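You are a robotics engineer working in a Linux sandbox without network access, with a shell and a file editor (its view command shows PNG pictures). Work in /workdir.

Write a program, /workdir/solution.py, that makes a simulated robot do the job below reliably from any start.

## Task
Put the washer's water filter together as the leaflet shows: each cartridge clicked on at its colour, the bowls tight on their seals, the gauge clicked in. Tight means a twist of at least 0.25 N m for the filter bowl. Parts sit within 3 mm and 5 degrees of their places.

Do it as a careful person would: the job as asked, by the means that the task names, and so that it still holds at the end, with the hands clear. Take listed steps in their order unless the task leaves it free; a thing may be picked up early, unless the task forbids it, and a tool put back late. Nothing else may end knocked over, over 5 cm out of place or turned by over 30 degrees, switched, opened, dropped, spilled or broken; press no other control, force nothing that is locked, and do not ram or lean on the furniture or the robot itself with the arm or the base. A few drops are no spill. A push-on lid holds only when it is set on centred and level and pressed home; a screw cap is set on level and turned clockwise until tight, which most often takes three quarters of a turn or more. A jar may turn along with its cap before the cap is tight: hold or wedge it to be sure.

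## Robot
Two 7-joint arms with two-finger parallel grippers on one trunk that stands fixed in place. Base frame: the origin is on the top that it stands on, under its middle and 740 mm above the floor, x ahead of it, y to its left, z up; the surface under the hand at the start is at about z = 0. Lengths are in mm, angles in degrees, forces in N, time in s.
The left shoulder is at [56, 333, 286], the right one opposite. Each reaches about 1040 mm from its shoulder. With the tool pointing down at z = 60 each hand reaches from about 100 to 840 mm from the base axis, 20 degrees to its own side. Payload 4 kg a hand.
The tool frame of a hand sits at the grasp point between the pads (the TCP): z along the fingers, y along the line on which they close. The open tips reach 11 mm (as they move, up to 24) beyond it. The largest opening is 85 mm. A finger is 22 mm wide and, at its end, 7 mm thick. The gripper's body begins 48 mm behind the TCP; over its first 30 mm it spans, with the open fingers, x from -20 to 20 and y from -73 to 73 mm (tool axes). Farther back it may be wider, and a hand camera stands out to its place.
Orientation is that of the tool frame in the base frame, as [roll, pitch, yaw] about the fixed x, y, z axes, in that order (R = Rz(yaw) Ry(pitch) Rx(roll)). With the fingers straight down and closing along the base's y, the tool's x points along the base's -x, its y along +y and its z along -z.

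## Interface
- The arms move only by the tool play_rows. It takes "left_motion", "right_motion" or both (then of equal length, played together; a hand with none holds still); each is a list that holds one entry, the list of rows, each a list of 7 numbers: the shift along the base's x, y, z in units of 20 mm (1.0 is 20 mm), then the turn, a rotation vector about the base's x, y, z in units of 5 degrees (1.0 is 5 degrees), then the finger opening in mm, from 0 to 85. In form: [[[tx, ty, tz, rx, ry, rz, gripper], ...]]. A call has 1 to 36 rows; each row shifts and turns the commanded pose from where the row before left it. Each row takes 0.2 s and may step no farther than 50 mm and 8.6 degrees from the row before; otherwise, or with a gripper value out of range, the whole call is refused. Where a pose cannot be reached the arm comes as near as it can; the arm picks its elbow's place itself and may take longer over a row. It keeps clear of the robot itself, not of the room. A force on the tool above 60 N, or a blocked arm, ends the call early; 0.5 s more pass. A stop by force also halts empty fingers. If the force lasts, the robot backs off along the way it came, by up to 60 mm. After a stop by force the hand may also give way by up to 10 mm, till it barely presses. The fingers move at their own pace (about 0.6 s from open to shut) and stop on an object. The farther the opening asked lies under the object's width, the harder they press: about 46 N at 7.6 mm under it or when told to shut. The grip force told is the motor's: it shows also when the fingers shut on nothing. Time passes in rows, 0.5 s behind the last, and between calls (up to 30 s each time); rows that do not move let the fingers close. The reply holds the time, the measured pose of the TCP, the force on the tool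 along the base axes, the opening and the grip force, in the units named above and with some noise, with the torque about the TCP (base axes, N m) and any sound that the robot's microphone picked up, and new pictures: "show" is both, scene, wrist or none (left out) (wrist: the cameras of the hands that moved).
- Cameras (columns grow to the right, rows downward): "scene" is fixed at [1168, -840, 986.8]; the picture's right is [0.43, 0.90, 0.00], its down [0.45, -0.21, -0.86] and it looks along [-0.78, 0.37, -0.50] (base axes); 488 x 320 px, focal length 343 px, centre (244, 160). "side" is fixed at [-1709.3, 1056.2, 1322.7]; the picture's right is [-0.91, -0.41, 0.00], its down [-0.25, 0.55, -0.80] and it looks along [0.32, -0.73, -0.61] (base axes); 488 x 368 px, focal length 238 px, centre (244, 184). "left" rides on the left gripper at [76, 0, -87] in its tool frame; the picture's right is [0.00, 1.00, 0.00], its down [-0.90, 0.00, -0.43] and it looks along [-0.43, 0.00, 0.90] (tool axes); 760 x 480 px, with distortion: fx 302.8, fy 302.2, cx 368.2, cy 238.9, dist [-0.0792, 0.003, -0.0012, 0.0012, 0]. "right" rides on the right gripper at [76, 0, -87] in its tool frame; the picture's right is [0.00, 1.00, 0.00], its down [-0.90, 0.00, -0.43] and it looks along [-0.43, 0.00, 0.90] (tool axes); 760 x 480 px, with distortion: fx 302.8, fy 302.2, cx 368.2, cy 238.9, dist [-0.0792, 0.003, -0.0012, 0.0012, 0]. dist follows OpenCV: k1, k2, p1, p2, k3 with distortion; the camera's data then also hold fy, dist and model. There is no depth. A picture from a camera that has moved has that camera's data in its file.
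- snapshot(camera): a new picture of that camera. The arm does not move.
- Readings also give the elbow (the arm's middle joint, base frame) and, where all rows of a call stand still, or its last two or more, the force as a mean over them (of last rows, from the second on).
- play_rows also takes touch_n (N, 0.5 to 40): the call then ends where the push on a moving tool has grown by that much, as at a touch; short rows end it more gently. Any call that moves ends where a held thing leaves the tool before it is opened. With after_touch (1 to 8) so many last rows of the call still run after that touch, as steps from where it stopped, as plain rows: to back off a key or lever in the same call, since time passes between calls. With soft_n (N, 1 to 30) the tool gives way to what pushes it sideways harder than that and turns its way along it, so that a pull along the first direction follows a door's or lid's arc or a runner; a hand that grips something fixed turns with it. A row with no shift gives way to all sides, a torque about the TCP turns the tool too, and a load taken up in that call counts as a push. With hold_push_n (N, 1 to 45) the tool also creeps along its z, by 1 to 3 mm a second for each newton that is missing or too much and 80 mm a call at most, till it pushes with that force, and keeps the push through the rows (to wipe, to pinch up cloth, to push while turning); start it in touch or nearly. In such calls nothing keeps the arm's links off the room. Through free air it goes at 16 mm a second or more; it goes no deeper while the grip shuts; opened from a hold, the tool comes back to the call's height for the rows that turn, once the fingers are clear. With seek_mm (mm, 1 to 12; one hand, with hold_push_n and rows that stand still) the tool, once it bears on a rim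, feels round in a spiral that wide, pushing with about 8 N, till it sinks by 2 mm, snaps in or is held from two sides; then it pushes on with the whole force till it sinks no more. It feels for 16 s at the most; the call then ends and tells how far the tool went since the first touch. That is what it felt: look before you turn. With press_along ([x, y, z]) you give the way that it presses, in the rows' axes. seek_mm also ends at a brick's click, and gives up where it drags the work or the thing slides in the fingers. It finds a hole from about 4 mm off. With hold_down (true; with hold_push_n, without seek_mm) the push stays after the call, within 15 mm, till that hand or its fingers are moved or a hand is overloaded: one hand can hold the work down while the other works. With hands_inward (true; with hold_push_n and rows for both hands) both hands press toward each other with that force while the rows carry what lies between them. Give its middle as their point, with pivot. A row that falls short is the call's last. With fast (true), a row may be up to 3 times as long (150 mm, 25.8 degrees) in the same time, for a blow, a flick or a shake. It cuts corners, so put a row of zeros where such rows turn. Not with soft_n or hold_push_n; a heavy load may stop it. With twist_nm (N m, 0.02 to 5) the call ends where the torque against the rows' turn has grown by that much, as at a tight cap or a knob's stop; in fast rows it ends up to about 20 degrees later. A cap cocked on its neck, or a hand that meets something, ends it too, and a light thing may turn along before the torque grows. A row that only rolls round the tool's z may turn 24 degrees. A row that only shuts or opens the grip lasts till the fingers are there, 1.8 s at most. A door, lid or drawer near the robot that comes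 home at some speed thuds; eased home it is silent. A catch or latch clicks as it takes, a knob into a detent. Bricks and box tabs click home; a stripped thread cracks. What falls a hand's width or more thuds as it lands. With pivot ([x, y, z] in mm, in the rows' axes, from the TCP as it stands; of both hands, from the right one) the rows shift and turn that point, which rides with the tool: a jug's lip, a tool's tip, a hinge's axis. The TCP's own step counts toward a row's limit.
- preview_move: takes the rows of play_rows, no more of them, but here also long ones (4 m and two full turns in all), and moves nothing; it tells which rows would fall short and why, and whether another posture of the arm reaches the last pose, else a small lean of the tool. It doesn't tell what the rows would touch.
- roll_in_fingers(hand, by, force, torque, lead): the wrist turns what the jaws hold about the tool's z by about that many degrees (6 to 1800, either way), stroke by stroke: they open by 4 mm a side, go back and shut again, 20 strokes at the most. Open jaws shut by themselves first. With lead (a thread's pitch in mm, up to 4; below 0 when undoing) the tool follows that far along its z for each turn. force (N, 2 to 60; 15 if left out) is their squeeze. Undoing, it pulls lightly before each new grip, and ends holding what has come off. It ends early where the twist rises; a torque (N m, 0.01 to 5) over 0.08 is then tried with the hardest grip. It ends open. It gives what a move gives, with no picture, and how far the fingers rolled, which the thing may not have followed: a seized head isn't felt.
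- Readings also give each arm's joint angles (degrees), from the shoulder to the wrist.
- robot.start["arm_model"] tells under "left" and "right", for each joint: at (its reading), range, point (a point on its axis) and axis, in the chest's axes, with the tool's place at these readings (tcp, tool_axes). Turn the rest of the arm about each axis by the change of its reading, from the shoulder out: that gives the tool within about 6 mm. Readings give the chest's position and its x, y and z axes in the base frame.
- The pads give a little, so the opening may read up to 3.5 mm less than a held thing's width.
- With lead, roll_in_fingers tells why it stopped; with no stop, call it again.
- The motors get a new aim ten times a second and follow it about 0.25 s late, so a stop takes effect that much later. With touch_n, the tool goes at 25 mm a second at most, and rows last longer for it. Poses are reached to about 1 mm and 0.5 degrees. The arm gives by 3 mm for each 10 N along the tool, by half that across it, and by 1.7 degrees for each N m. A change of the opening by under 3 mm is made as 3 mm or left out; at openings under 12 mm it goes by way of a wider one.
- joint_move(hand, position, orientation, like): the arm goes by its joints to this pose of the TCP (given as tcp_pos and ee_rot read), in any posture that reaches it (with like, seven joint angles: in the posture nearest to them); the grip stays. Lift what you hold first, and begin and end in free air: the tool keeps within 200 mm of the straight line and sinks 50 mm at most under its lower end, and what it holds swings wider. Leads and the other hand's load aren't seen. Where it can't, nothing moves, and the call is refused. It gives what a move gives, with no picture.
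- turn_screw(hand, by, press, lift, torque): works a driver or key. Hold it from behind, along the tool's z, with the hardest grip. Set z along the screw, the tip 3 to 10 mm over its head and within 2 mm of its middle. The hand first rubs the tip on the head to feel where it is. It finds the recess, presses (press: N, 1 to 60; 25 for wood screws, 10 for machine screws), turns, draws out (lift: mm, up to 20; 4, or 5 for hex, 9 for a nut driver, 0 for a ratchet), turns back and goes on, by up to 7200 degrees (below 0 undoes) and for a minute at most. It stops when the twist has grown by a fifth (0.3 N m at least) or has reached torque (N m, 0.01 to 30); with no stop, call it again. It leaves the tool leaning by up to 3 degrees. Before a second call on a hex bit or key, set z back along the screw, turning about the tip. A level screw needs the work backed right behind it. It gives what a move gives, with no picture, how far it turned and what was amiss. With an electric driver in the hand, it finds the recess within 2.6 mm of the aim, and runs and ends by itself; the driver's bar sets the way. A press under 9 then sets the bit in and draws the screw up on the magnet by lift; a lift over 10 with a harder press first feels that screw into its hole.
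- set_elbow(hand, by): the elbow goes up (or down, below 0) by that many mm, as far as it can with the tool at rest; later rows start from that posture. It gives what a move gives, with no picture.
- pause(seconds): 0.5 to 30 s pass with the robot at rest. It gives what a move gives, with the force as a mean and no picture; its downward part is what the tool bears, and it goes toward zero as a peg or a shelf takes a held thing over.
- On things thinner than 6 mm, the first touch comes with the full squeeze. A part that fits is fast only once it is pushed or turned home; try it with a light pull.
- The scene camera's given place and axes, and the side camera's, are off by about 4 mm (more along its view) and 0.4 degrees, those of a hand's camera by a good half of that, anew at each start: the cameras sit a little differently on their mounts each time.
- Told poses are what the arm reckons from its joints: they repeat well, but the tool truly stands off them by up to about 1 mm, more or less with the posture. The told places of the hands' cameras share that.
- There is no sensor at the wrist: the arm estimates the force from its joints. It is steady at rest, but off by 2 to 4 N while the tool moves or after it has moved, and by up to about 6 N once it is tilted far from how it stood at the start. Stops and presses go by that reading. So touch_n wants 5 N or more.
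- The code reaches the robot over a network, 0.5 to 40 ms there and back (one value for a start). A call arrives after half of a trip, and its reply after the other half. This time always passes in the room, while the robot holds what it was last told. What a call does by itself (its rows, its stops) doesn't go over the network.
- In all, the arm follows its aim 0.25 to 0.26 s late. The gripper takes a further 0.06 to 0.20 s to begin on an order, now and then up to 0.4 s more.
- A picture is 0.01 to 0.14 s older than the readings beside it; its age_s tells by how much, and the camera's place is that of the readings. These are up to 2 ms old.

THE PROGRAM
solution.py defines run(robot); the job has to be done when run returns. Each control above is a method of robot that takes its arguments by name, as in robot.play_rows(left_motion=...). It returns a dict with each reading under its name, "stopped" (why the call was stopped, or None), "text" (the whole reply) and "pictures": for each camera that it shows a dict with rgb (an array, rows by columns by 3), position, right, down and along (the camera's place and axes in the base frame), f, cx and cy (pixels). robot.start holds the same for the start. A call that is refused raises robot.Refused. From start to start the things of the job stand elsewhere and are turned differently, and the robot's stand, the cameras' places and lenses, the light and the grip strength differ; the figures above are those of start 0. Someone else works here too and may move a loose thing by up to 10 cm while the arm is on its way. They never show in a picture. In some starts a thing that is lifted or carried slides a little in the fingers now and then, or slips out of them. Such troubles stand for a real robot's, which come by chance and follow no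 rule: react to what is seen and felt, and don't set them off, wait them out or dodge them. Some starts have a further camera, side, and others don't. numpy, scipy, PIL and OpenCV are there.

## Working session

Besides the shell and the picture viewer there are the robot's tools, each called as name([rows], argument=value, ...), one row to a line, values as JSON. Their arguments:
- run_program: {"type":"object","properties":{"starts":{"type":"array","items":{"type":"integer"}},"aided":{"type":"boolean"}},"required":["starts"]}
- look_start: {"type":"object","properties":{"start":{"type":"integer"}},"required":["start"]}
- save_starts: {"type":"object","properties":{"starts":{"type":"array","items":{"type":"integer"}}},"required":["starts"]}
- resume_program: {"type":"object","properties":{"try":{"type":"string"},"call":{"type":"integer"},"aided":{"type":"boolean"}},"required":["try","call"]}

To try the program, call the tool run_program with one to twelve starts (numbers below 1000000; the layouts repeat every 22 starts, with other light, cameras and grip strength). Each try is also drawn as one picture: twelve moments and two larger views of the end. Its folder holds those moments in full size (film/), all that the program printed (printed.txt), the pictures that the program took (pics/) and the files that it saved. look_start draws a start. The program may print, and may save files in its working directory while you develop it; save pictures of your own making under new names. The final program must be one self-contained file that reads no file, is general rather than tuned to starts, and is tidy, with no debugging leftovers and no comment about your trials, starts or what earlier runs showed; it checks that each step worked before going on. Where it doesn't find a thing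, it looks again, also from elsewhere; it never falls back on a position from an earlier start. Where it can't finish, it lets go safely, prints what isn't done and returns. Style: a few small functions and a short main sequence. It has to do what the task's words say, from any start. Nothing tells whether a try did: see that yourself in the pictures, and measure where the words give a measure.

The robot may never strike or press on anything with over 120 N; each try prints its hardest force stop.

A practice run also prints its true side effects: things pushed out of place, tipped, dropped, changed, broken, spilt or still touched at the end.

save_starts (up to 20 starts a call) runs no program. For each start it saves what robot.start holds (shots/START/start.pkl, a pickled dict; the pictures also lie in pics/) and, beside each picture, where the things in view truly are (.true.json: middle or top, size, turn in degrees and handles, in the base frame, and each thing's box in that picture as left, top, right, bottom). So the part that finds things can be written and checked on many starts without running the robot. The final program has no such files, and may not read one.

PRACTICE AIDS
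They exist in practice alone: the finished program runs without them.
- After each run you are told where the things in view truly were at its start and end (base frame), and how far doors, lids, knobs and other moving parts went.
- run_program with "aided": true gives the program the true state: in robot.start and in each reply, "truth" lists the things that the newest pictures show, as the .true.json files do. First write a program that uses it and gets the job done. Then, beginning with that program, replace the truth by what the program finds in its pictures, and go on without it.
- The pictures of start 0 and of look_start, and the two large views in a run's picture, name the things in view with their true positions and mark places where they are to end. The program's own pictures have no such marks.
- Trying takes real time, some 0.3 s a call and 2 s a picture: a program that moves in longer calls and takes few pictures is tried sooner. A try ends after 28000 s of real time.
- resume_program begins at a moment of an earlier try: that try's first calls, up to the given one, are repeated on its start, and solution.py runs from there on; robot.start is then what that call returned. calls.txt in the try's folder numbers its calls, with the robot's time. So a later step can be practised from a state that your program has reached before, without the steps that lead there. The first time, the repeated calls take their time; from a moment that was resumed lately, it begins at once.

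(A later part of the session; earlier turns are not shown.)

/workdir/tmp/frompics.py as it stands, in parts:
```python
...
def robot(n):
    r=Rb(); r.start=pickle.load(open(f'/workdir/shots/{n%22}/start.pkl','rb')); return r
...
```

run_program(starts=[41,50,42,92])

```text
start 41: the program ran to its end; ended at 1265 s after 588 calls; force stops 1, the hardest at 60 N; side effects: none; picture: runs/041_start41/film.png
truly, at the start (base frame, mm): filter head middle [262.0, -78.0, 30.0], turned 176.0 degrees; seal ring middle [268.0, 330.0, 19.0], turned -96.0 degrees; seal ring middle [260.0, 259.0, 19.0], turned -96.0 degrees; seal ring middle [252.0, 187.0, 19.0], turned -96.0 degrees; sediment cartridge middle [395.0, 259.0, 24.0], turned -5.0 degrees; filter bowl middle [325.0, -271.0, 35.0], turned -147.0 degrees; carbon cartridge middle [334.0, 326.0, 24.0], turned -70.0 degrees; filter bowl middle [411.0, -343.0, 27.0], turned 8.0 degrees; resin cartridge middle [342.0, 181.0, 47.0], turned -96.0 degrees; filter bowl middle [248.0, -361.0, 53.0], turned -85.0 degrees; pressure gauge middle [261.0, -201.0, 17.0], turned -38.0 degrees; filter leaflet middle [544.0, -34.0, 133.0], turned -83.0 degrees; seal board middle [305.0, 254.0, 9.0], turned -96.0 degrees; bowl board middle [289.0, -308.0, 11.0], turned -85.0 degrees
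truly, at the end (base frame, mm): filter head middle [261.0, -78.0, 30.0], turned 176.0 degrees; seal ring middle [174.0, -102.0, 38.0], turned 55.0 degrees; seal ring middle [260.0, -108.0, 38.0], turned 53.0 degrees; seal ring middle [344.0, -114.0, 38.0], turned 153.0 degrees; sediment cartridge middle [344.0, -114.0, 75.0], turned 149.0 degrees; filter bowl middle [259.0, -108.0, 85.0], turned 75.0 degrees; carbon cartridge middle [259.0, -108.0, 75.0], turned 98.0 degrees; filter bowl middle [174.0, -103.0, 85.0], turned 147.0 degrees; resin cartridge middle [174.0, -103.0, 76.0], turned -66.0 degrees; filter bowl middle [344.0, -114.0, 85.0], turned -137.0 degrees; pressure gauge middle [306.0, -36.0, 30.0], turned 157.0 degrees; blue shorts middle [538.0, -399.0, 33.0], its own corners (two of the hem, then the upper outer ends) [[493.0, -389.0, 1.0], [502.0, -519.0, 1.0], [607.0, -517.0, 6.0], [632.0, -369.0, 2.0]], the middle of its top edge [559.0, -475.0, 1.0], 18% lying open; bowl board middle [289.0, -308.0, 11.0], turned -85.0 degrees; iron middle [140.0, 770.0, 215.0], turned 70.0 degrees; seal board middle [305.0, 254.0, 9.0], turned -96.0 degrees
truly, parts that move: iron heat dial turns from 0 (shut) to 270 (open) degrees: 0 at the start, 0 to 0 on the way, 0 at the end
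Setback: the bowl is not where it was
The filter is assembled.

start 50: the program ran to its end; ended at 1421 s after 653 calls; force stops 0; side effects: none; picture: runs/041_start50/film.png
truly, at the start (base frame, mm): filter head middle [194.0, -82.0, 30.0], turned 84.0 degrees; seal ring middle [240.0, 267.0, 19.0], turned -90.0 degrees; seal ring middle [240.0, 195.0, 19.0], turned -90.0 degrees; seal ring middle [240.0, 123.0, 19.0], turned -90.0 degrees; sediment cartridge middle [432.0, 148.0, 16.0], turned 144.0 degrees; filter bowl middle [434.0, -315.0, 27.0], turned -31.0 degrees; carbon cartridge middle [360.0, 284.0, 24.0], turned -88.0 degrees; filter bowl middle [329.0, -376.0, 35.0], turned 134.0 degrees; resin cartridge middle [348.0, 94.0, 24.0], turned 54.0 degrees; filter bowl middle [248.0, -381.0, 35.0], turned -6.0 degrees; pressure gauge middle [253.0, -279.0, 25.0], turned -81.0 degrees; filter leaflet middle [574.0, -19.0, 133.0], turned -87.0 degrees; seal board middle [285.0, 195.0, 9.0], turned -90.0 degrees
truly, at the end (base frame, mm): filter head middle [194.0, -82.0, 30.0], turned 83.0 degrees; seal ring middle [174.0, 6.0, 38.0], turned 0.0 degrees; seal ring middle [165.0, -78.0, 38.0], turned 17.0 degrees; seal ring middle [155.0, -164.0, 38.0], turned 127.0 degrees; sediment cartridge middle [155.0, -163.0, 75.0], turned -174.0 degrees; filter bowl middle [174.0, 6.0, 85.0], turned -122.0 degrees; carbon cartridge middle [165.0, -79.0, 75.0], turned 32.0 degrees; filter bowl middle [155.0, -163.0, 85.0], turned -28.0 degrees; resin cartridge middle [174.0, 6.0, 75.0], turned -34.0 degrees; filter bowl middle [165.0, -79.0, 85.0], turned 16.0 degrees; pressure gauge middle [234.0, -130.0, 30.0], turned -125.0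 degrees; blue shorts middle [539.0, -449.0, 33.0], its own corners (two of the hem, then the upper outer ends) [[493.0, -439.0, 1.0], [502.0, -569.0, 1.0], [607.0, -567.0, 6.0], [632.0, -419.0, 2.0]], the middle of its top edge [559.0, -525.0, 1.0], 18% lying open; bowl board middle [286.0, -359.0, 11.0], turned -87.0 degrees; seal board middle [285.0, 195.0, 9.0], turned -90.0 degrees; filter leaflet middle [574.0, -19.0, 133.0], turned -87.0 degrees
truly, parts that move: iron heat dial turns from 0 (shut) to 270 (open) degrees: 0 at the start, 0 to 0 on the way, 0 at the end
Setback: the resin is not where it was
Setback: the bowl is not where it was
The filter is assembled.

start 42: the program ran to its end; ended at 1215 s after 582 calls; force stops 0; side effects: none; picture: runs/041_start42/film.png
truly, at the start (base frame, mm): filter head middle [256.0, 28.0, 30.0], turned 165.0 degrees; seal ring middle [255.0, 422.0, 19.0], turned -92.0 degrees; seal ring middle [252.0, 350.0, 19.0], turned -92.0 degrees; seal ring middle [249.0, 278.0, 19.0], turned -92.0 degrees; sediment cartridge middle [326.0, 347.0, 24.0], turned -107.0 degrees; filter bowl middle [464.0, -81.0, 27.0], turned -126.0 degrees; carbon cartridge middle [363.0, 445.0, 24.0], turned -30.0 degrees; filter bowl middle [292.0, -255.0, 35.0], turned 171.0 degrees; resin cartridge middle [414.0, 264.0, 16.0], turned 1.0 degrees; filter bowl middle [210.0, -279.0, 34.0], turned 60.0 degrees; pressure gauge middle [244.0, -136.0, 25.0], turned 22.0 degrees; filter leaflet middle [542.0, 169.0, 133.0], turned -90.0 degrees; seal board middle [297.0, 348.0, 9.0], turned -92.0 degrees
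truly, at the end (base frame, mm): filter head middle [255.0, 28.0, 30.0], turned 165.0 degrees; seal ring middle [166.0, 20.0, 38.0], turned 165.0 degrees; seal ring middle [248.0, -1.0, 38.0], turned 44.0 degrees; seal ring middle [331.0, -23.0, 38.0], turned -35.0 degrees; sediment cartridge middle [330.0, -23.0, 76.0], turned 73.0 degrees; filter bowl middle [166.0, 20.0, 85.0], turned -145.0 degrees; carbon cartridge middle [248.0, -2.0, 75.0], turned 55.0 degrees; filter bowl middle [330.0, -23.0, 85.0], turned -62.0 degrees; resin cartridge middle [166.0, 20.0, 75.0], turned -90.0 degrees; filter bowl middle [248.0, -2.0, 85.0], turned -156.0 degrees; pressure gauge middle [308.0, 60.0, 30.0], turned 83.0 degrees; blue shorts middle [539.0, -299.0, 33.0], its own corners (two of the hem, then the upper outer ends) [[493.0, -289.0, 1.0], [502.0, -419.0, 1.0], [607.0, -418.0, 6.0], [632.0, -269.0, 2.0]], the middle of its top edge [559.0, -375.0, 1.0], 18% lying open; bowl board middle [285.0, -215.0, 11.0], turned -90.0 degrees; seal board middle [297.0, 348.0, 9.0], turned -92.0 degrees; filter leaflet middle [542.0, 169.0, 133.0], turned -90.0 degrees
The filter is assembled.

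start 92: the program ran to its end; ended at 1764 s after 750 calls; force stops 0; side effects: none; picture: runs/041_start92/film.png
truly, at the start (base frame, mm): filter head middle [260.0, -1.0, 30.0], turned -27.0 degrees; seal ring middle [267.0, 338.0, 19.0], turned -98.0 degrees; seal ring middle [257.0, 267.0, 19.0], turned -98.0 degrees; seal ring middle [246.0, 196.0, 19.0], turned -98.0 degrees; sediment cartridge middle [468.0, 192.0, 16.0], turned 161.0 degrees; filter bowl middle [376.0, -236.0, 35.0], turned 54.0 degrees; carbon cartridge middle [396.0, 314.0, 24.0], turned 79.0 degrees; filter bowl middle [416.0, -342.0, 27.0], turned -7.0 degrees; resin cartridge middle [313.0, 176.0, 24.0], turned 97.0 degrees; filter bowl middle [204.0, -359.0, 35.0], turned 33.0 degrees; pressure gauge middle [235.0, -228.0, 25.0], turned 25.0 degrees; filter leaflet middle [576.0, -19.0, 133.0], turned -91.0 degrees; seal board middle [301.0, 261.0, 9.0], turned -98.0 degrees; bowl board middle [285.0, -315.0, 11.0], turned -90.0 degrees
truly, at the end (base frame, mm): filter head middle [261.0, -2.0, 30.0], turned -27.0 degrees; seal ring middle [351.0, -13.0, 38.0], turned 82.0 degrees; seal ring middle [275.0, 25.0, 38.0], turned -104.0 degrees; seal ring middle [199.0, 64.0, 38.0], turned -134.0 degrees; sediment cartridge middle [199.0, 64.0, 75.0], turned 144.0 degrees; filter bowl middle [199.0, 64.0, 85.0], turned -126.0 degrees; carbon cartridge middle [274.0, 25.0, 75.0], turned 161.0 degrees; filter bowl middle [350.0, -13.0, 85.0], turned -48.0 degrees; resin cartridge middle [350.0, -13.0, 75.0], turned 159.0 degrees; filter bowl middle [274.0, 25.0, 85.0], turned -64.0 degrees; pressure gauge middle [202.0, -22.0, 30.0], turned -131.0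 degrees; blue shorts middle [538.0, -399.0, 32.0], its own corners (two of the hem, then the upper outer ends) [[493.0, -389.0, 1.0], [503.0, -519.0, 1.0], [607.0, -516.0, 6.0], [632.0, -369.0, 2.0]], the middle of its top edge [559.0, -475.0, 1.0], 18% lying open; bowl board middle [285.0, -315.0, 11.0], turned -90.0 degrees; iron middle [140.0, 770.0, 215.0], turned 70.0 degrees; seal board middle [301.0, 262.0, 9.0], turned -98.0 degrees
truly, parts that move: iron heat dial turns from 0 (shut) to 270 (open) degrees: 0 at the start, 0 to 0 on the way, 0 at the end
Setback: the ring slipped out of the fingers
Setback: the sediment is not where it was
Setback: the bowl is not where it was
Setback: the bowl slipped out of the fingers
The filter is assembled.
```

```bash
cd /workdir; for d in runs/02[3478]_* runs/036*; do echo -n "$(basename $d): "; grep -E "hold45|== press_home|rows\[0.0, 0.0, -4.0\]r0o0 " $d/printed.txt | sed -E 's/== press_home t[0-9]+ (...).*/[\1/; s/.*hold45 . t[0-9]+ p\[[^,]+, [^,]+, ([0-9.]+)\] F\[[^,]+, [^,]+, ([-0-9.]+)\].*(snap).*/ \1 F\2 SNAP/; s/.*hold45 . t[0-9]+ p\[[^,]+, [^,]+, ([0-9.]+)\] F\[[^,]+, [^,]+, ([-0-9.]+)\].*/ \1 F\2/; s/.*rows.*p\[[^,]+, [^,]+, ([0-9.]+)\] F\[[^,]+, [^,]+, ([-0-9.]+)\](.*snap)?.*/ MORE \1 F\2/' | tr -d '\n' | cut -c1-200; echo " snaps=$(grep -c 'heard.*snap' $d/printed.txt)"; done
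```

```text
023_start2: [res 137.5 F45.2 SNAP[car 137.9 F47.0 SNAP[sed 138.2 F46.5 SNAP[gau 69.7 F45.0 SNAP
 snaps=4
023_start30: [sed 137.9 F44.5[res 138.0 F44.5 SNAP[car 137.9 F45.4 SNAP[gau 69.8 F46.0
 snaps=4
023_start5: [sed 137.9 F43.1[res 137.9 F44.6 SNAP[car 138.2 F47.3[gau 70.0 F44.1 SNAP
 snaps=4
023_start7: [sed 137.8 F45.3 SNAP[res 138.0 F44.7[car 138.0 F44.1 SNAP[gau 69.7 F45.1 SNAP
 snaps=4
024_start23: [res 138.2 F45.7 SNAP[car 137.8 F44.9[sed 138.2 F45.3[gau 70.0 F45.2 SNAP
 snaps=4
024_start28: [car 137.6 F45.6 SNAP[res 137.9 F44.8 SNAP[sed 137.9 F45.7 SNAP[gau 69.5 F44.7 SNAP
 snaps=4
024_start31: [res 137.8 F45.6 SNAP[sed 138.1 F43.7[car 138.1 F45.6 SNAP[gau 70.4 F45.1 SNAP
 snaps=4
024_start32: [res 137.8 F45.5[car 137.9 F44.3 SNAP[sed 137.9 F46.8[gau 69.8 F44.3 SNAP
 snaps=4
024_start47: [sed 138.1 F43.7[res 137.8 F43.6[car 137.9 F45.8 SNAP
 snaps=3
027_start11: [res 137.9 F44.5[sed 137.7 F44.8 SNAP[car 137.9 F45.2[gau 69.6 F44.2 SNAP
 snaps=4
027_start12: [car 138.2 F44.7[sed 138.2 F44.7[res 138.4 F45.6[gau 70.0 F45.4 SNAP
 snaps=4
027_start13: [res 137.6 F45.5 SNAP[car 137.8 F44.5 SNAP
 snaps=2
027_start14: [sed 138.4 F45.1 SNAP[car 137.9 F45.4[res 138.2 F44.7 SNAP[gau 69.8 F44.4
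 snaps=4
027_start15: [car 138.0 F43.9 SNAP[sed 137.8 F44.9 SNAP[res 137.9 F45.2 SNAP[gau 70.0 F44.6 SNAP
 snaps=4
028_start13: [car 138.0 F43.6 SNAP[sed 138.3 F45.0 SNAP[res 138.4 F44.7 SNAP[gau 69.8 F43.9 SNAP
 snaps=4
028_start44: [res 138.5 F45.2 SNAP[car 138.2 F44.6[sed 137.7 F44.4 SNAP[gau 69.8 F44.8 SNAP
 snaps=4
028_start48: [res 137.8 F45.8 SNAP[car 137.5 F44.3[sed 137.6 F43.8[gau 69.7 F45.5 SNAP
 snaps=4
028_start69:  snaps=0
036_start76: [car 137.8 F44.9[res 137.9 F44.5 SNAP[sed 138.2 F45.0 SNAP[gau 70.0 F44.9 SNAP
 snaps=4
036_start80: [sed 138.2 F45.5 SNAP[res 138.1 F44.8 SNAP[car 138.0 F45.4 SNAP[gau 69.9 F43.5 SNAP
 snaps=4
036_start83: [sed 138.4 F45.0[car 137.9 F45.4 SNAP[res 137.9 F43.7 SNAP[gau 69.9 F45.0 SNAP
 snaps=4
```

```bash
cd /workdir && awk '{printf "%s:%d:%s ", $1,$2,substr($4,1,1)}' runs/041_start41/calls.txt | cut -d' ' -f160-330; awk '{printf "%s:%d:%s ", $1,$2,substr($4,1,1)}' runs/041_start41/calls.txt | cut -d' ' -f555-590
```

```text
160:379:s 161:381:p 162:383:j 163:383:s 164:386:p 165:389:p 166:391:p 167:403:p 168:405:j 169:405:s 170:408:p 171:408:s 172:409:p 173:411:p 174:413:p 175:414:p 176:414:s 177:416:j 178:416:s 179:417:p 180:421:p 181:421:s 182:421:p 183:422:p 184:423:p 185:426:p 186:430:p 187:431:p 188:432:p 189:434:p 190:434:j 191:435:s 192:438:p 193:441:p 194:443:p 195:444:p 196:445:p 197:453:p 198:456:j 199:456:s 200:459:p 201:459:s 202:459:p 203:462:p 204:463:p 205:465:p 206:465:s 207:467:j 208:469:j 209:469:s 210:470:p 211:474:p 212:474:s 213:475:p 214:476:p 215:478:p 216:487:p 217:488:p 218:490:p 219:491:p 220:493:j 221:493:s 222:496:p 223:498:p 224:499:p 225:501:p 226:502:p 227:507:j 228:509:j 229:511:j 230:513:p 231:518:j 232:524:j 233:524:s 234:527:p 235:527:s 236:528:p 237:530:p 238:532:p 239:533:p 240:533:s 241:537:j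 242:540:j 243:541:j 244:541:s 245:541:p 246:542:p 247:543:p 248:546:p 249:546:s 250:547:p 251:548:p 252:549:p 253:551:p 254:554:p 255:555:p 256:557:p 257:559:j 258:561:j 259:563:j 260:565:j 261:567:j 262:568:j 263:568:s 264:571:p 265:574:p 266:575:p 267:577:p 268:579:p 269:579:p 270:588:j 271:590:j 272:591:p 273:594:j 274:594:s 275:597:p 276:597:s 277:597:p 278:600:p 279:602:p 280:603:p 281:603:s 282:607:j 283:607:s 284:608:p 285:612:p 286:612:s 287:613:p 288:614:p 289:614:p 290:616:p 291:618:p 292:620:p 293:621:p 294:623:p 295:625:j 296:625:s 297:629:p 298:631:p 299:633:p 300:634:p 301:635:p 302:642:p 303:644:p 304:645:p 305:646:p 306:647:p 307:652:p 308:653:p 309:654:p 310:655:p 311:662:p 312:664:p 313:665:p 314:666:p 315:667:p 316:672:p 317:672:p 318:673:p 319:674:p 320:688:p 321:689:p 322:690:p 323:692:p 324:693:p 325:698:p 326:698:p 327:700:p 328:707:p 329:708:p 330:709:p
555:1210:s 556:1213:p 557:1213:s 558:1214:p 559:1216:p 560:1218:p 561:1219:p 562:1219:s 563:1221:j 564:1225:j 565:1230:j 566:1230:s 567:1230:p 568:1231:p 569:1232:p 570:1236:p 571:1236:s 572:1237:p 573:1237:p 574:1238:p 575:1239:p 576:1242:p 577:1244:p 578:1245:p 579:1247:p 580:1248:j 581:1248:s 582:1252:p 583:1254:p 584:1256:p 585:1258:p 586:1259:p 587:1261:j 588:1264:j 
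```

```bash
cd /workdir; cat > solution.py <<'E'
def run(robot):
    print(robot.start.get('stopped'), '|', robot.start['text'].replace('\n', '; ')[:900])
E
```

```text
(no output)
```

resume_program(try="041_start41", call=267)

```text
start 41: the program ran to its end; ended at 578 s after 0 calls; force stops 1, the hardest at 60 N; side effects: wf carbon is still touched; picture: runs/042_start41/film.png
truly, at the start (base frame, mm): filter head middle [262.0, -78.0, 30.0], turned 176.0 degrees; seal ring middle [268.0, 330.0, 19.0], turned -96.0 degrees; seal ring middle [260.0, 259.0, 19.0], turned -96.0 degrees; seal ring middle [252.0, 187.0, 19.0], turned -96.0 degrees; sediment cartridge middle [395.0, 259.0, 24.0], turned -5.0 degrees; filter bowl middle [325.0, -271.0, 35.0], turned -147.0 degrees; carbon cartridge middle [334.0, 326.0, 24.0], turned -70.0 degrees; filter bowl middle [411.0, -343.0, 27.0], turned 8.0 degrees; resin cartridge middle [342.0, 181.0, 47.0], turned -96.0 degrees; filter bowl middle [248.0, -361.0, 53.0], turned -85.0 degrees; pressure gauge middle [261.0, -201.0, 17.0], turned -38.0 degrees; filter leaflet middle [544.0, -34.0, 133.0], turned -83.0 degrees; seal board middle [305.0, 254.0, 9.0], turned -96.0 degrees; bowl board middle [289.0, -308.0, 11.0], turned -85.0 degrees
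truly, at the end (base frame, mm): filter head middle [262.0, -78.0, 30.0], turned 176.0 degrees; seal ring middle [176.0, -102.0, 38.0], turned 55.0 degrees; seal ring middle [261.0, -108.0, 38.0], turned 53.0 degrees; seal ring middle [346.0, -113.0, 38.0], turned 153.0 degrees; sediment cartridge middle [345.0, -113.0, 75.0], turned 149.0 degrees; filter bowl middle [325.0, -271.0, 35.0], turned -147.0 degrees; carbon cartridge middle [261.0, -108.0, 75.0], turned 99.0 degrees; filter bowl middle [411.0, -343.0, 27.0], turned 8.0 degrees; resin cartridge middle [176.0, -103.0, 76.0], turned -66.0 degrees; filter bowl middle [248.0, -361.0, 53.0], turned -85.0 degrees; pressure gauge middle [261.0, -201.0, 17.0], turned -38.0 degrees; bowl board middle [289.0, -308.0, 11.0], turned -85.0 degrees; filter leaflet middle [544.0, -34.0, 133.0], turned -83.0 degrees; folded red shorts middle [168.0, -58.0, -166.0], turned -89.0 degrees; folded green shorts middle [157.0, -63.0, -182.0], turned -91.0 degrees; seal board middle [305.0, 254.0, 9.0], turned -96.0 degrees
None | time_s: 577.5; left_tcp_pos: [260.0, -108.0, 137.7]; left_ee_rot: [-179.3, 0.0, -105.0]; left_contact_force: [-3.1, 10.7, 44.9]; left_mean force: [-2.38, 7.62, 32.35]; left_ft_torque: [0.33, -0.22, -0.1]; left_width: 0.0; left_gripper_force: 38.7; left_joint angles: [28.5, 55.1, -71.8, 92.8, 55.0, 73.6, -5.4]; left_elbow: [365.1, 175.9, 532.1]; right_tcp_pos: [286.6, -396.8, 382.4]; right_ee_rot: [-179.9, -0.1, -0.1]; right_contact_force: [3.3, 1.0, -2.4]; right_mean force: [3.34, 1.04, -2.38]; right_ft_torque: [-0.13, 0.46, 0.02]; right_width: 42.2; right_gripper_force: 0.1; right_joint angles: [34.7, -15.9, 36.7, 103.0, 9.3, 89.8, 0.8]; right_elbow: [-28.1, -399.1, 692.0]; left joints allow a turn about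 the tool's z of: [190.0, -260.0]; chest position: [-0.0, -0.1, 285.8]; chest axes: [[1.0, 0.0, 0.0004], [0.0, 1.0, -0.0002], [-0.0004, 0.0002, 1.0]]; heard: snap; stops so far: 1, the h
```

```bash
cd /workdir && cat > solution.py <<'E'
def run(robot):
    print(robot.start.get('stopped'), '|', [l for l in robot.start['text'].split('\n') if not any(k in l for k in ('joint', 'chest', 'elbow', 'torque', 'ee_rot'))])
E
awk '{printf "%s:%d:%s ", $1,$2,substr($4,1,1)}' runs/041_start41/calls.txt | cut -d' ' -f38-160; ls runs/041_start41/pics | grep png | sed -n 17,60p | tr '\n' ' '
```

```text
38:154:j 39:156:j 40:158:j 41:161:j 42:162:j 43:164:j 44:165:p 45:169:j 46:173:j 47:175:j 48:175:s 49:178:p 50:178:s 51:179:p 52:181:p 53:183:p 54:184:p 55:184:s 56:187:j 57:188:j 58:191:j 59:193:j 60:196:p 61:199:p 62:200:p 63:202:p 64:204:p 65:208:j 66:211:j 67:211:s 68:214:p 69:214:s 70:215:p 71:216:p 72:218:p 73:220:p 74:221:p 75:221:s 76:225:j 77:225:s 78:226:p 79:231:p 80:231:s 81:232:p 82:233:p 83:234:p 84:236:p 85:237:j 86:237:s 87:238:p 88:241:j 89:241:s 90:244:p 91:247:p 92:248:p 93:250:p 94:254:j 95:258:j 96:258:s 97:261:p 98:261:p 99:261:s 100:262:p 101:265:p 102:266:p 103:268:p 104:268:s 105:273:j 106:279:j 107:279:s 108:279:p 109:284:p 110:284:s 111:285:p 112:286:p 113:288:p 114:289:p 115:292:j 116:293:p 117:296:j 118:298:j 119:300:j 120:300:s 121:302:p 122:306:j 123:306:s 124:309:p 125:312:p 126:314:p 127:316:j 128:319:j 129:321:j 130:322:j 131:323:p 132:329:j 133:335:j 134:335:s 135:337:p 136:337:s 137:338:p 138:341:p 139:342:p 140:344:p 141:344:s 142:349:j 143:355:j 144:355:s 145:356:p 146:361:p 147:361:s 148:362:p 149:362:p 150:363:p 151:364:p 152:365:p 153:367:p 154:369:j 155:371:j 156:372:p 157:374:j 158:377:j 159:379:j 160:379:s
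065_right.png 067_right.png 073_right.png 087_right.png 089_right.png 096_right.png 098_right.png 102_right.png 108_right.png 111_right.png 120_right.png 123_right.png 128_right.png 132_right.png 135_right.png 146_left.png 150_left.png 162_right.png 164_right.png 170_right.png 173_right.png 177_right.png 190_left.png 194_left.png 201_left.png 203_left.png 208_left.png 210_left.png 213_left.png 224_left.png 233_left.png 235_left.png 240_left.png 243_left.png 246_left.png 256_left.png 269_right.png 271_right.png 276_right.png 281_right.png 286_right.png 301_left.png 312_left.png 314_left.png 
```

resume_program(try="041_start41", call=194)

```text
start 41: the program ran to its end; ended at 443 s after 0 calls; force stops 0; side effects: wf sediment is still touched; picture: runs/043_start41/film.png
truly, at the start (base frame, mm): filter head middle [262.0, -78.0, 30.0], turned 176.0 degrees; seal ring middle [268.0, 330.0, 19.0], turned -96.0 degrees; seal ring middle [260.0, 259.0, 19.0], turned -96.0 degrees; seal ring middle [252.0, 187.0, 19.0], turned -96.0 degrees; sediment cartridge middle [395.0, 259.0, 24.0], turned -5.0 degrees; filter bowl middle [325.0, -271.0, 35.0], turned -147.0 degrees; carbon cartridge middle [334.0, 326.0, 24.0], turned -70.0 degrees; filter bowl middle [411.0, -343.0, 27.0], turned 8.0 degrees; resin cartridge middle [342.0, 181.0, 47.0], turned -96.0 degrees; filter bowl middle [248.0, -361.0, 53.0], turned -85.0 degrees; pressure gauge middle [261.0, -201.0, 17.0], turned -38.0 degrees; filter leaflet middle [544.0, -34.0, 133.0], turned -83.0 degrees; seal board middle [305.0, 254.0, 9.0], turned -96.0 degrees; bowl board middle [289.0, -308.0, 11.0], turned -85.0 degrees
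truly, at the end (base frame, mm): filter head middle [262.0, -78.0, 30.0], turned 176.0 degrees; seal ring middle [176.0, -102.0, 38.0], turned 55.0 degrees; seal ring middle [261.0, -108.0, 38.0], turned 53.0 degrees; seal ring middle [346.0, -113.0, 38.0], turned 153.0 degrees; sediment cartridge middle [345.0, -113.0, 75.0], turned 149.0 degrees; filter bowl middle [325.0, -271.0, 35.0], turned -147.0 degrees; carbon cartridge middle [332.0, 325.0, 24.0], turned -160.0 degrees; filter bowl middle [411.0, -343.0, 27.0], turned 8.0 degrees; resin cartridge middle [342.0, 181.0, 47.0], turned -96.0 degrees; filter bowl middle [248.0, -361.0, 53.0], turned -85.0 degrees; pressure gauge middle [261.0, -201.0, 17.0], turned -38.0 degrees; filter leaflet middle [544.0, -34.0, 133.0], turned -83.0 degrees; bowl board middle [289.0, -308.0, 11.0], turned -85.0 degrees; folded red shorts middle [168.0, -58.0, -166.0], turned -89.0 degrees; blue shorts middle [539.0, -399.0, 33.0], its own corners (two of the hem, then the upper outer ends) [[493.0, -389.0, 1.0], [502.0, -519.0, 1.0], [607.0, -518.0, 6.0], [632.0, -369.0, 2.0]], the middle of its top edge [559.0, -475.0, 1.0], 18% lying open; folded green shorts middle [157.0, -63.0, -182.0], turned -91.0 degrees
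None | ['time_s: 443.4', 'left_tcp_pos: [344.3, -113.7, 137.6]', 'left_contact_force: [-5.5, 11.8, 44.6]', 'left_mean force: [-4.26, 9.61, 34.33]', 'left_width: 0.0', 'left_gripper_force: 38.7', 'right_tcp_pos: [288.4, -395.6, 292.8]', 'right_contact_force: [0.9, 1.9, -1.0]', 'right_mean force: [0.84, 1.98, -1.01]', 'right_width: 14.1', 'right_gripper_force: 0.1']
```

resume_program(try="041_start41", call=216)

```text
start 41: the program ran to its end; ended at 488 s after 0 calls; force stops 0; side effects: wf resin is still touched; picture: runs/044_start41/film.png
truly, at the start (base frame, mm): filter head middle [262.0, -78.0, 30.0], turned 176.0 degrees; seal ring middle [268.0, 330.0, 19.0], turned -96.0 degrees; seal ring middle [260.0, 259.0, 19.0], turned -96.0 degrees; seal ring middle [252.0, 187.0, 19.0], turned -96.0 degrees; sediment cartridge middle [395.0, 259.0, 24.0], turned -5.0 degrees; filter bowl middle [325.0, -271.0, 35.0], turned -147.0 degrees; carbon cartridge middle [334.0, 326.0, 24.0], turned -70.0 degrees; filter bowl middle [411.0, -343.0, 27.0], turned 8.0 degrees; resin cartridge middle [342.0, 181.0, 47.0], turned -96.0 degrees; filter bowl middle [248.0, -361.0, 53.0], turned -85.0 degrees; pressure gauge middle [261.0, -201.0, 17.0], turned -38.0 degrees; filter leaflet middle [544.0, -34.0, 133.0], turned -83.0 degrees; seal board middle [305.0, 254.0, 9.0], turned -96.0 degrees; bowl board middle [289.0, -308.0, 11.0], turned -85.0 degrees
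truly, at the end (base frame, mm): filter head middle [262.0, -78.0, 30.0], turned 176.0 degrees; seal ring middle [176.0, -102.0, 38.0], turned 55.0 degrees; seal ring middle [261.0, -108.0, 38.0], turned 53.0 degrees; seal ring middle [346.0, -113.0, 38.0], turned 153.0 degrees; sediment cartridge middle [345.0, -113.0, 75.0], turned 149.0 degrees; filter bowl middle [325.0, -271.0, 35.0], turned -147.0 degrees; carbon cartridge middle [332.0, 325.0, 24.0], turned -160.0 degrees; filter bowl middle [411.0, -343.0, 27.0], turned 8.0 degrees; resin cartridge middle [176.0, -104.0, 82.0], turned -66.0 degrees; filter bowl middle [248.0, -361.0, 53.0], turned -85.0 degrees; pressure gauge middle [261.0, -201.0, 17.0], turned -38.0 degrees; bowl board middle [289.0, -308.0, 11.0], turned -85.0 degrees; folded red shorts middle [168.0, -58.0, -166.0], turned -89.0 degrees; folded green shorts middle [157.0, -63.0, -182.0], turned -91.0 degrees; blue shorts middle [539.0, -399.0, 33.0], its own corners (two of the hem, then the upper outer ends) [[493.0, -389.0, 1.0], [502.0, -519.0, 1.0], [607.0, -518.0, 6.0], [632.0, -369.0, 2.0]], the middle of its top edge [559.0, -475.0, 1.0], 18% lying open; filter leaflet middle [544.0, -34.0, 133.0], turned -83.0 degrees
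stopped in row 3 (left hand): it sank and bears again, or is held from two sides; the commanded pose is now the measured one | ['time_s: 487.7', 'left_tcp_pos: [176.7, -104.4, 103.4]', 'left_contact_force: [-0.1, -0.2, 1.8]', 'left_mean force: [0.04, 0.67, 10.52]', 'left_width: 32.3', 'left_gripper_force: 48.6', 'right_tcp_pos: [288.5, -395.6, 292.6]', 'right_contact_force: [1.3, 2.0, -1.2]', 'right_mean force: [1.25, 2.12, -1.07]', 'right_width: 14.1', 'right_gripper_force: 0.1', 'the left tool went since the first touch: [0.7, -2.1, -8.9]', 'stopped in row 3 (left hand): it sank and bears again, or is held from two sides; the commanded pose is now the measured one']
```

resume_program(try="041_start41", call=225)

```text
start 41: the program ran to its end; ended at 501 s after 0 calls; force stops 1, the hardest at 60 N; side effects: wf resin is still touched; picture: runs/045_start41/film.png
truly, at the start (base frame, mm): filter head middle [262.0, -78.0, 30.0], turned 176.0 degrees; seal ring middle [268.0, 330.0, 19.0], turned -96.0 degrees; seal ring middle [260.0, 259.0, 19.0], turned -96.0 degrees; seal ring middle [252.0, 187.0, 19.0], turned -96.0 degrees; sediment cartridge middle [395.0, 259.0, 24.0], turned -5.0 degrees; filter bowl middle [325.0, -271.0, 35.0], turned -147.0 degrees; carbon cartridge middle [334.0, 326.0, 24.0], turned -70.0 degrees; filter bowl middle [411.0, -343.0, 27.0], turned 8.0 degrees; resin cartridge middle [342.0, 181.0, 47.0], turned -96.0 degrees; filter bowl middle [248.0, -361.0, 53.0], turned -85.0 degrees; pressure gauge middle [261.0, -201.0, 17.0], turned -38.0 degrees; filter leaflet middle [544.0, -34.0, 133.0], turned -83.0 degrees; seal board middle [305.0, 254.0, 9.0], turned -96.0 degrees; bowl board middle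 [289.0, -308.0, 11.0], turned -85.0 degrees
truly, at the end (base frame, mm): filter head middle [262.0, -78.0, 30.0], turned 176.0 degrees; seal ring middle [176.0, -102.0, 38.0], turned 55.0 degrees; seal ring middle [261.0, -108.0, 38.0], turned 53.0 degrees; sediment cartridge middle [345.0, -113.0, 75.0], turned 149.0 degrees; filter bowl middle [325.0, -271.0, 35.0], turned -147.0 degrees; carbon cartridge middle [332.0, 325.0, 24.0], turned -160.0 degrees; filter bowl middle [411.0, -343.0, 27.0], turned 8.0 degrees; resin cartridge middle [176.0, -104.0, 76.0], turned -66.0 degrees; filter bowl middle [248.0, -361.0, 53.0], turned -85.0 degrees; pressure gauge middle [261.0, -201.0, 17.0], turned -38.0 degrees; bowl board middle [289.0, -308.0, 11.0], turned -85.0 degrees; folded red shorts middle [168.0, -58.0, -166.0], turned -89.0 degrees; folded green shorts middle [157.0, -63.0, -182.0], turned -91.0 degrees; blue shorts middle [539.0, -399.0, 33.0], its own corners (two of the hem, then the upper outer ends) [[493.0, -389.0, 1.0], [502.0, -519.0, 1.0], [607.0, -518.0, 6.0], [632.0, -369.0, 2.0]], the middle of its top edge [559.0, -475.0, 1.0], 18% lying open; filter leaflet middle [544.0, -34.0, 133.0], turned -83.0 degrees; seal board middle [305.0, 254.0, 9.0], turned -96.0 degrees
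stopped in row 6 (left hand): the force on the tool passed its limit at 60 N (the readings are from after the stop); the commanded pose is now the measured one | ['time_s: 501.3', 'left_tcp_pos: [174.8, -102.8, 138.4]', 'left_contact_force: [-1.1, -0.2, 2.3]', 'left_mean force: [-1.54, 4.47, 23.65]', 'left_width: 0.0', 'left_gripper_force: 38.8', 'right_tcp_pos: [288.5, -395.6, 292.6]', 'right_contact_force: [1.4, 2.3, -1.0]', 'right_mean force: [1.28, 2.22, -1.03]', 'right_width: 14.1', 'right_gripper_force: 0.1', 'heard: snap', 'stops so far: 1, the hardest at 60 N', 'stopped in row 6 (left hand): the force on the tool passed its limit at 60 N (the readings are from after the stop); the commanded pose is now the measured one']
```

```bash
cd /workdir && cat src/*.py > solution.py && diff solution.py runs/041_start41/solution.py && echo identical
```

```text
identical
```

run_program(starts=[91,58,93,97,111,118])

```text
start 91: the program ran to its end; ended at 1428 s after 670 calls; force stops 0; side effects: none; picture: runs/046_start91/film.png
truly, at the start (base frame, mm): filter head middle [270.0, -25.0, 30.0], turned -13.0 degrees; seal ring middle [257.0, 332.0, 19.0], turned -86.0 degrees; seal ring middle [262.0, 260.0, 19.0], turned -86.0 degrees; seal ring middle [268.0, 188.0, 19.0], turned -86.0 degrees; sediment cartridge middle [352.0, 267.0, 47.0], turned -86.0 degrees; filter bowl middle [368.0, -272.0, 53.0], turned -105.0 degrees; carbon cartridge middle [375.0, 331.0, 24.0], turned 49.0 degrees; filter bowl middle [343.0, -397.0, 35.0], turned -176.0 degrees; resin cartridge middle [373.0, 136.0, 21.0], turned -158.0 degrees; filter bowl middle [255.0, -344.0, 53.0], turned -105.0 degrees; pressure gauge middle [196.0, -313.0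, 17.0], turned 78.0 degrees; filter leaflet middle [554.0, 33.0, 133.0], turned -93.0 degrees; seal board middle [307.0, 264.0, 9.0], turned -86.0 degrees; bowl board middle [312.0, -308.0, 11.0], turned -105.0 degrees
truly, at the end (base frame, mm): filter head middle [271.0, -26.0, 30.0], turned -13.0 degrees; seal ring middle [279.0, 3.0, 38.0], turned 49.0 degrees; seal ring middle [361.0, -17.0, 38.0], turned -90.0 degrees; seal ring middle [195.0, 23.0, 38.0], turned 10.0 degrees; sediment cartridge middle [196.0, 22.0, 75.0], turned -72.0 degrees; filter bowl middle [196.0, 22.0, 85.0], turned -127.0 degrees; carbon cartridge middle [278.0, 3.0, 75.0], turned 67.0 degrees; filter bowl middle [361.0, -17.0, 85.0], turned -67.0 degrees; resin cartridge middle [361.0, -17.0, 75.0], turned 64.0 degrees; filter bowl middle [278.0, 3.0, 85.0], turned 174.0 degrees; pressure gauge middle [220.0, -60.0, 30.0], turned -56.0 degrees; seal board middle [304.0, 263.0, 9.0], turned -86.0 degrees; bowl board middle [312.0, -308.0, 11.0], turned -105.0 degrees; filter leaflet middle [554.0, 33.0, 133.0], turned -93.0 degrees; blue shorts middle [539.0, -399.0, 33.0], its own corners (two of the hem, then the upper outer ends) [[493.0, -389.0, 1.0], [502.0, -519.0, 1.0], [607.0, -517.0, 6.0], [632.0, -369.0, 2.0]], the middle of its top edge [559.0, -475.0, 1.0], 18% lying open
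truly, parts that move: iron heat dial turns from 0 (shut) to 270 (open) degrees: 0 at the start, 0 to 0 on the way, 0 at the end
Setback: the ring slipped out of the fingers
Setback: the bowl is not where it was
The filter is assembled.

start 58: the program ran to its end; ended at 1198 s after 569 calls; force stops 0; side effects: none; picture: runs/046_start58/film.png
truly, at the start (base frame, mm): filter head middle [231.0, 30.0, 30.0], turned -23.0 degrees; seal ring middle [235.0, 385.0, 19.0], turned -91.0 degrees; seal ring middle [235.0, 313.0, 19.0], turned -91.0 degrees; seal ring middle [234.0, 241.0, 19.0], turned -91.0 degrees; sediment cartridge middle [325.0, 312.0, 47.0], turned -91.0 degrees; filter bowl middle [301.0, -197.0, 35.0], turned 153.0 degrees; carbon cartridge middle [306.0, 354.0, 24.0], turned -50.0 degrees; filter bowl middle [361.0, -337.0, 53.0], turned -68.0 degrees; resin cartridge middle [440.0, 355.0, 16.0], turned -125.0 degrees; filter bowl middle [278.0, -371.0, 53.0], turned -68.0 degrees; pressure gauge middle [256.0, -299.0, 25.0], turned 49.0 degrees; filter leaflet middle [543.0, 16.0, 133.0], turned -90.0 degrees; iron heat dial middle [145.0, 834.0, 218.0], turned to 0.0 degrees (shut 0.0, open 270.0); iron middle [140.0, 820.0, 215.0], turned 70.0 degrees; seal board middle [280.0, 313.0, 9.0], turned -91.0 degrees
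truly, at the end (base frame, mm): filter head middle [231.0, 30.0, 30.0], turned -24.0 degrees; seal ring middle [322.0, 24.0, 38.0], turned -168.0 degrees; seal ring middle [243.0, 58.0, 38.0], turned -1.0 degrees; seal ring middle [166.0, 93.0, 38.0], turned -3.0 degrees; sediment cartridge middle [166.0, 92.0, 75.0], turned 15.0 degrees; filter bowl middle [166.0, 92.0, 85.0], turned 10.0 degrees; carbon cartridge middle [243.0, 58.0, 75.0], turned -60.0 degrees; filter bowl middle [243.0, 58.0, 85.0], turned 163.0 degrees; resin cartridge middle [321.0, 24.0, 76.0], turned 81.0 degrees; filter bowl middle [321.0, 24.0, 85.0], turned 123.0 degrees; pressure gauge middle [175.0, 6.0, 30.0], turned -111.0 degrees; seal board middle [280.0, 313.0, 9.0], turned -91.0 degrees; bowl board middle [301.0, -308.0, 11.0], turned -68.0 degrees; filter leaflet middle [543.0, 16.0, 133.0], turned -90.0 degrees; blue shorts middle [539.0, -349.0, 33.0], its own corners (two of the hem, then the upper outer ends) [[493.0, -339.0, 1.0], [502.0, -469.0, 1.0], [607.0, -467.0, 6.0], [632.0, -319.0, 2.0]], the middle of its top edge [559.0, -425.0, 1.0], 18% lying open
truly, parts that move: iron heat dial turns from 0 (shut) to 270 (open) degrees: 0 at the start, 0 to 0 on the way, 0 at the end
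Setback: the bowl is not where it was
The filter is assembled.

start 93: the program ran to its end; ended at 1632 s after 700 calls; force stops 1, the hardest at 60 N; side effects: none; picture: runs/046_start93/film.png
truly, at the start (base frame, mm): filter head middle [272.0, -81.0, 30.0], turned -11.0 degrees; seal ring middle [238.0, 311.0, 19.0], turned -87.0 degrees; seal ring middle [242.0, 239.0, 19.0], turned -87.0 degrees; seal ring middle [247.0, 167.0, 19.0], turned -87.0 degrees; sediment cartridge middle [332.0, 244.0, 47.0], turned -87.0 degrees; filter bowl middle [365.0, -276.0, 35.0], turned -98.0 degrees; carbon cartridge middle [349.0, 332.0, 24.0], turned 157.0 degrees; filter bowl middle [341.0, -377.0, 35.0], turned 16.0 degrees; resin cartridge middle [367.0, 172.0, 24.0], turned 108.0 degrees; filter bowl middle [144.0, -324.0, 27.0], turned -179.0 degrees; pressure gauge middle [261.0, -257.0, 25.0], turned -176.0 degrees; blue shorts middle [539.0, -399.0, 33.0], its own corners (two of the hem, then the upper outer ends) [[493.0, -389.0, 1.0], [502.0, -519.0, 1.0], [607.0, -517.0, 6.0], [632.0, -369.0, 2.0]], the middle of its top edge [559.0, -475.0, 1.0], 18% lying open; bowl board middle [276.0, -295.0, 11.0], turned -89.0 degrees; filter leaflet middle [570.0, -50.0, 133.0], turned -85.0 degrees; seal board middle [287.0, 242.0, 9.0], turned -87.0 degrees
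truly, at the end (base frame, mm): filter head middle [270.0, -79.0, 30.0], turned -13.0 degrees; seal ring middle [360.0, -69.0, 38.0], turned -91.0 degrees; seal ring middle [277.0, -50.0, 38.0], turned -34.0 degrees; seal ring middle [194.0, -30.0, 38.0], turned -84.0 degrees; sediment cartridge middle [194.0, -31.0, 75.0], turned -73.0 degrees; filter bowl middle [194.0, -31.0, 85.0], turned 20.0 degrees; carbon cartridge middle [277.0, -50.0, 75.0], turned 2.0 degrees; filter bowl middle [277.0, -50.0, 85.0], turned -52.0 degrees; resin cartridge middle [360.0, -70.0, 75.0], turned 169.0 degrees; filter bowl middle [360.0, -70.0, 85.0], turned -63.0 degrees; pressure gauge middle [218.0, -113.0, 30.0], turned 19.0 degrees; seal board middle [287.0, 242.0, 9.0], turned -87.0 degrees; bowl board middle [276.0, -295.0, 11.0], turned -89.0 degrees; blue shorts middle [539.0, -399.0, 33.0], its own corners (two of the hem, then the upper outer ends) [[493.0, -389.0, 1.0], [502.0, -519.0, 1.0], [607.0, -517.0, 6.0], [632.0, -369.0, 2.0]], the middle of its top edge [559.0, -475.0, 1.0], 18% lying open
truly, parts that move: iron heat dial turns from 0 (shut) to 270 (open) degrees: 0 at the start, 0 to 0 on the way, 0 at the end
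Setback: the ring slipped out of the fingers
Setback: the ring slipped out of the fingers
Setback: the bowl is not where it was
The filter is assembled.

start 97: the program ran to its end; ended at 1266 s after 578 calls; force stops 0; side effects: none; picture: runs/046_start97/film.png
truly, at the start (base frame, mm): filter head middle [210.0, -131.0, 30.0], turned -17.0 degrees; seal ring middle [240.0, 217.0, 19.0], turned -90.0 degrees; seal ring middle [240.0, 145.0, 19.0], turned -90.0 degrees; seal ring middle [240.0, 73.0, 19.0], turned -90.0 degrees; sediment cartridge middle [395.0, 113.0, 21.0], turned 58.0 degrees; filter bowl middle [307.0, -357.0, 35.0], turned 10.0 degrees; carbon cartridge middle [394.0, 236.0, 16.0], turned 91.0 degrees; filter bowl middle [372.0, -515.0, 35.0], turned 36.0 degrees; resin cartridge middle [311.0, 49.0, 24.0], turned 79.0 degrees; filter bowl middle [216.0, -511.0, 33.0], turned -150.0 degrees; pressure gauge middle [216.0, -358.0, 17.0], turned 80.0 degrees; filter leaflet middle [582.0, -163.0, 133.0], turned -89.0 degrees; seal board middle [285.0, 145.0, 9.0], turned -90.0 degrees; bowl board middle [323.0, -435.0, 11.0], turned -90.0 degrees
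truly, at the end (base frame, mm): filter head middle [211.0, -130.0, 30.0], turned -18.0 degrees; seal ring middle [301.0, -128.0, 38.0], turned -32.0 degrees; seal ring middle [139.0, -75.0, 38.0], turned -2.0 degrees; seal ring middle [221.0, -101.0, 38.0], turned -104.0 degrees; sediment cartridge middle [139.0, -75.0, 75.0], turned 29.0 degrees; filter bowl middle [139.0, -75.0, 85.0], turned 67.0 degrees; carbon cartridge middle [220.0, -101.0, 75.0], turned 60.0 degrees; filter bowl middle [220.0, -101.0, 85.0], turned 10.0 degrees; resin cartridge middle [301.0, -127.0, 75.0], turned 29.0 degrees; filter bowl middle [301.0, -127.0, 85.0], turned 43.0 degrees; pressure gauge middle [157.0, -160.0, 30.0], turned 20.0 degrees; bowl board middle [322.0, -435.0, 11.0], turned -90.0 degrees; seal board middle [285.0, 145.0, 9.0], turned -90.0 degrees; new cartridge middle [80.0, -517.0, -148.0], turned -90.0 degrees; cartridge board middle [80.0, -515.0, -186.0], turned -90.0 degrees; iron middle [140.0, 670.0, 215.0], turned 70.0 degrees
truly, parts that move: iron heat dial turns from 0 (shut) to 270 (open) degrees: 0 at the start, 0 to 0 on the way, 0 at the end
Setback: the bowl is not where it was
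The filter is assembled.

start 111: the program ran to its end; ended at 1085 s after 533 calls; force stops 0; side effects: none; picture: runs/046_start111/film.png
truly, at the start (base frame, mm): filter head middle [205.0, -132.0, 30.0], turned 12.0 degrees; seal ring middle [233.0, 200.0, 19.0], turned -88.0 degrees; seal ring middle [235.0, 128.0, 19.0], turned -88.0 degrees; seal ring middle [238.0, 56.0, 19.0], turned -88.0 degrees; sediment cartridge middle [304.0, 127.0, 24.0], turned 107.0 degrees; filter bowl middle [427.0, -353.0, 27.0], turned 10.0 degrees; carbon cartridge middle [391.0, 214.0, 16.0], turned -80.0 degrees; filter bowl middle [405.0, -488.0, 32.0], turned 34.0 degrees; resin cartridge middle [328.0, 64.0, 47.0], turned -88.0 degrees; filter bowl middle [189.0, -472.0, 32.0], turned 123.0 degrees; pressure gauge middle [196.0, -355.0, 17.0], turned -173.0 degrees; filter leaflet middle [559.0, -134.0, 133.0], turned -92.0 degrees; seal board middle [280.0, 130.0, 9.0], turned -88.0 degrees; blue shorts middle [539.0, -499.0, 33.0], its own corners (two of the hem, then the upper outer ends) [[493.0, -489.0, 1.0], [502.0, -619.0, 1.0], [607.0, -617.0, 6.0], [632.0, -469.0, 2.0]], the middle of its top edge [559.0, -575.0, 1.0], 18% lying open; bowl board middle [299.0, -458.0, 11.0], turned -91.0 degrees
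truly, at the end (base frame, mm): filter head middle [205.0, -134.0, 30.0], turned 11.0 degrees; seal ring middle [282.0, -88.0, 38.0], turned -50.0 degrees; seal ring middle [199.0, -105.0, 38.0], turned -75.0 degrees; seal ring middle [115.0, -121.0, 38.0], turned -96.0 degrees; sediment cartridge middle [116.0, -121.0, 75.0], turned 100.0 degrees; filter bowl middle [199.0, -105.0, 85.0], turned 158.0 degrees; carbon cartridge middle [199.0, -105.0, 75.0], turned 22.0 degrees; filter bowl middle [282.0, -88.0, 85.0], turned -143.0 degrees; resin cartridge middle [282.0, -88.0, 75.0], turned -59.0 degrees; filter bowl middle [116.0, -121.0, 85.0], turned 33.0 degrees; pressure gauge middle [172.0, -187.0, 30.0], turned 82.0 degrees; bowl board middle [299.0, -458.0, 11.0], turned -91.0 degrees; blue shorts middle [539.0, -499.0, 33.0], its own corners (two of the hem, then the upper outer ends) [[493.0, -489.0, 1.0], [502.0, -619.0, 1.0], [607.0, -617.0, 6.0], [632.0, -469.0, 2.0]], the middle of its top edge [559.0, -575.0, 1.0], 18% lying open; seal board middle [280.0, 130.0, 9.0], turned -88.0 degrees; iron middle [140.0, 670.0, 215.0], turned 70.0 degrees
truly, parts that move: iron heat dial turns from 0 (shut) to 270 (open) degrees: 0 at the start, 0 to 0 on the way, 0 at the end
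The filter is assembled.

start 118: the program ran to its end; ended at 1665 s after 724 calls; force stops 0; side effects: none; picture: runs/046_start118/film.png
truly, at the start (base frame, mm): filter head middle [273.0, 84.0, 30.0], turned 0.0 degrees; seal ring middle [242.0, 388.0, 19.0], turned -95.0 degrees; seal ring middle [236.0, 317.0, 19.0], turned -95.0 degrees; seal ring middle [230.0, 245.0, 19.0], turned -95.0 degrees; sediment cartridge middle [327.0, 279.0, 24.0], turned 100.0 degrees; filter bowl middle [313.0, -216.0, 35.0], turned 47.0 degrees; carbon cartridge middle [363.0, 401.0, 24.0], turned 171.0 degrees; filter bowl middle [396.0, -275.0, 32.0], turned -41.0 degrees; resin cartridge middle [403.0, 229.0, 16.0], turned -12.0 degrees; filter bowl middle [240.0, -315.0, 53.0], turned -90.0 degrees; pressure gauge middle [169.0, -217.0, 19.0], turned -90.0 degrees; filter leaflet middle [546.0, 15.0, 133.0], turned -84.0 degrees; seal board middle [281.0, 313.0, 9.0], turned -95.0 degrees; iron middle [140.0, 820.0, 215.0], turned 70.0 degrees
truly, at the end (base frame, mm): filter head middle [273.0, 82.0, 30.0], turned -1.0 degrees; seal ring middle [358.0, 111.0, 38.0], turned -123.0 degrees; seal ring middle [273.0, 112.0, 38.0], turned -96.0 degrees; seal ring middle [189.0, 114.0, 38.0], turned -4.0 degrees; sediment cartridge middle [188.0, 113.0, 75.0], turned -119.0 degrees; filter bowl middle [273.0, 112.0, 85.0], turned -6.0 degrees; carbon cartridge middle [273.0, 112.0, 75.0], turned -21.0 degrees; filter bowl middle [358.0, 110.0, 85.0], turned -35.0 degrees; resin cartridge middle [358.0, 110.0, 75.0], turned 170.0 degrees; filter bowl middle [188.0, 113.0, 85.0], turned 175.0 degrees; pressure gauge middle [229.0, 38.0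, 30.0], turned -149.0 degrees; blue shorts middle [539.0, -349.0, 33.0], its own corners (two of the hem, then the upper outer ends) [[493.0, -339.0, 1.0], [502.0, -469.0, 1.0], [607.0, -468.0, 6.0], [632.0, -319.0, 2.0]], the middle of its top edge [559.0, -425.0, 1.0], 18% lying open; bowl board middle [285.0, -265.0, 11.0], turned -90.0 degrees; seal board middle [281.0, 313.0, 9.0], turned -95.0 degrees; iron heat dial middle [145.0, 834.0, 218.0], turned to 0.0 degrees (shut 0.0, open 270.0); iron middle [140.0, 820.0, 215.0], turned 70.0 degrees
truly, parts that move: iron heat dial turns from 0 (shut) to 270 (open) degrees: 0 at the start, 0 to 0 on the way, 0 at the end
Setback: the sediment is not where it was
Setback: the carbon is not where it was
Setback: the gauge is not where it was
The filter is assembled.
```

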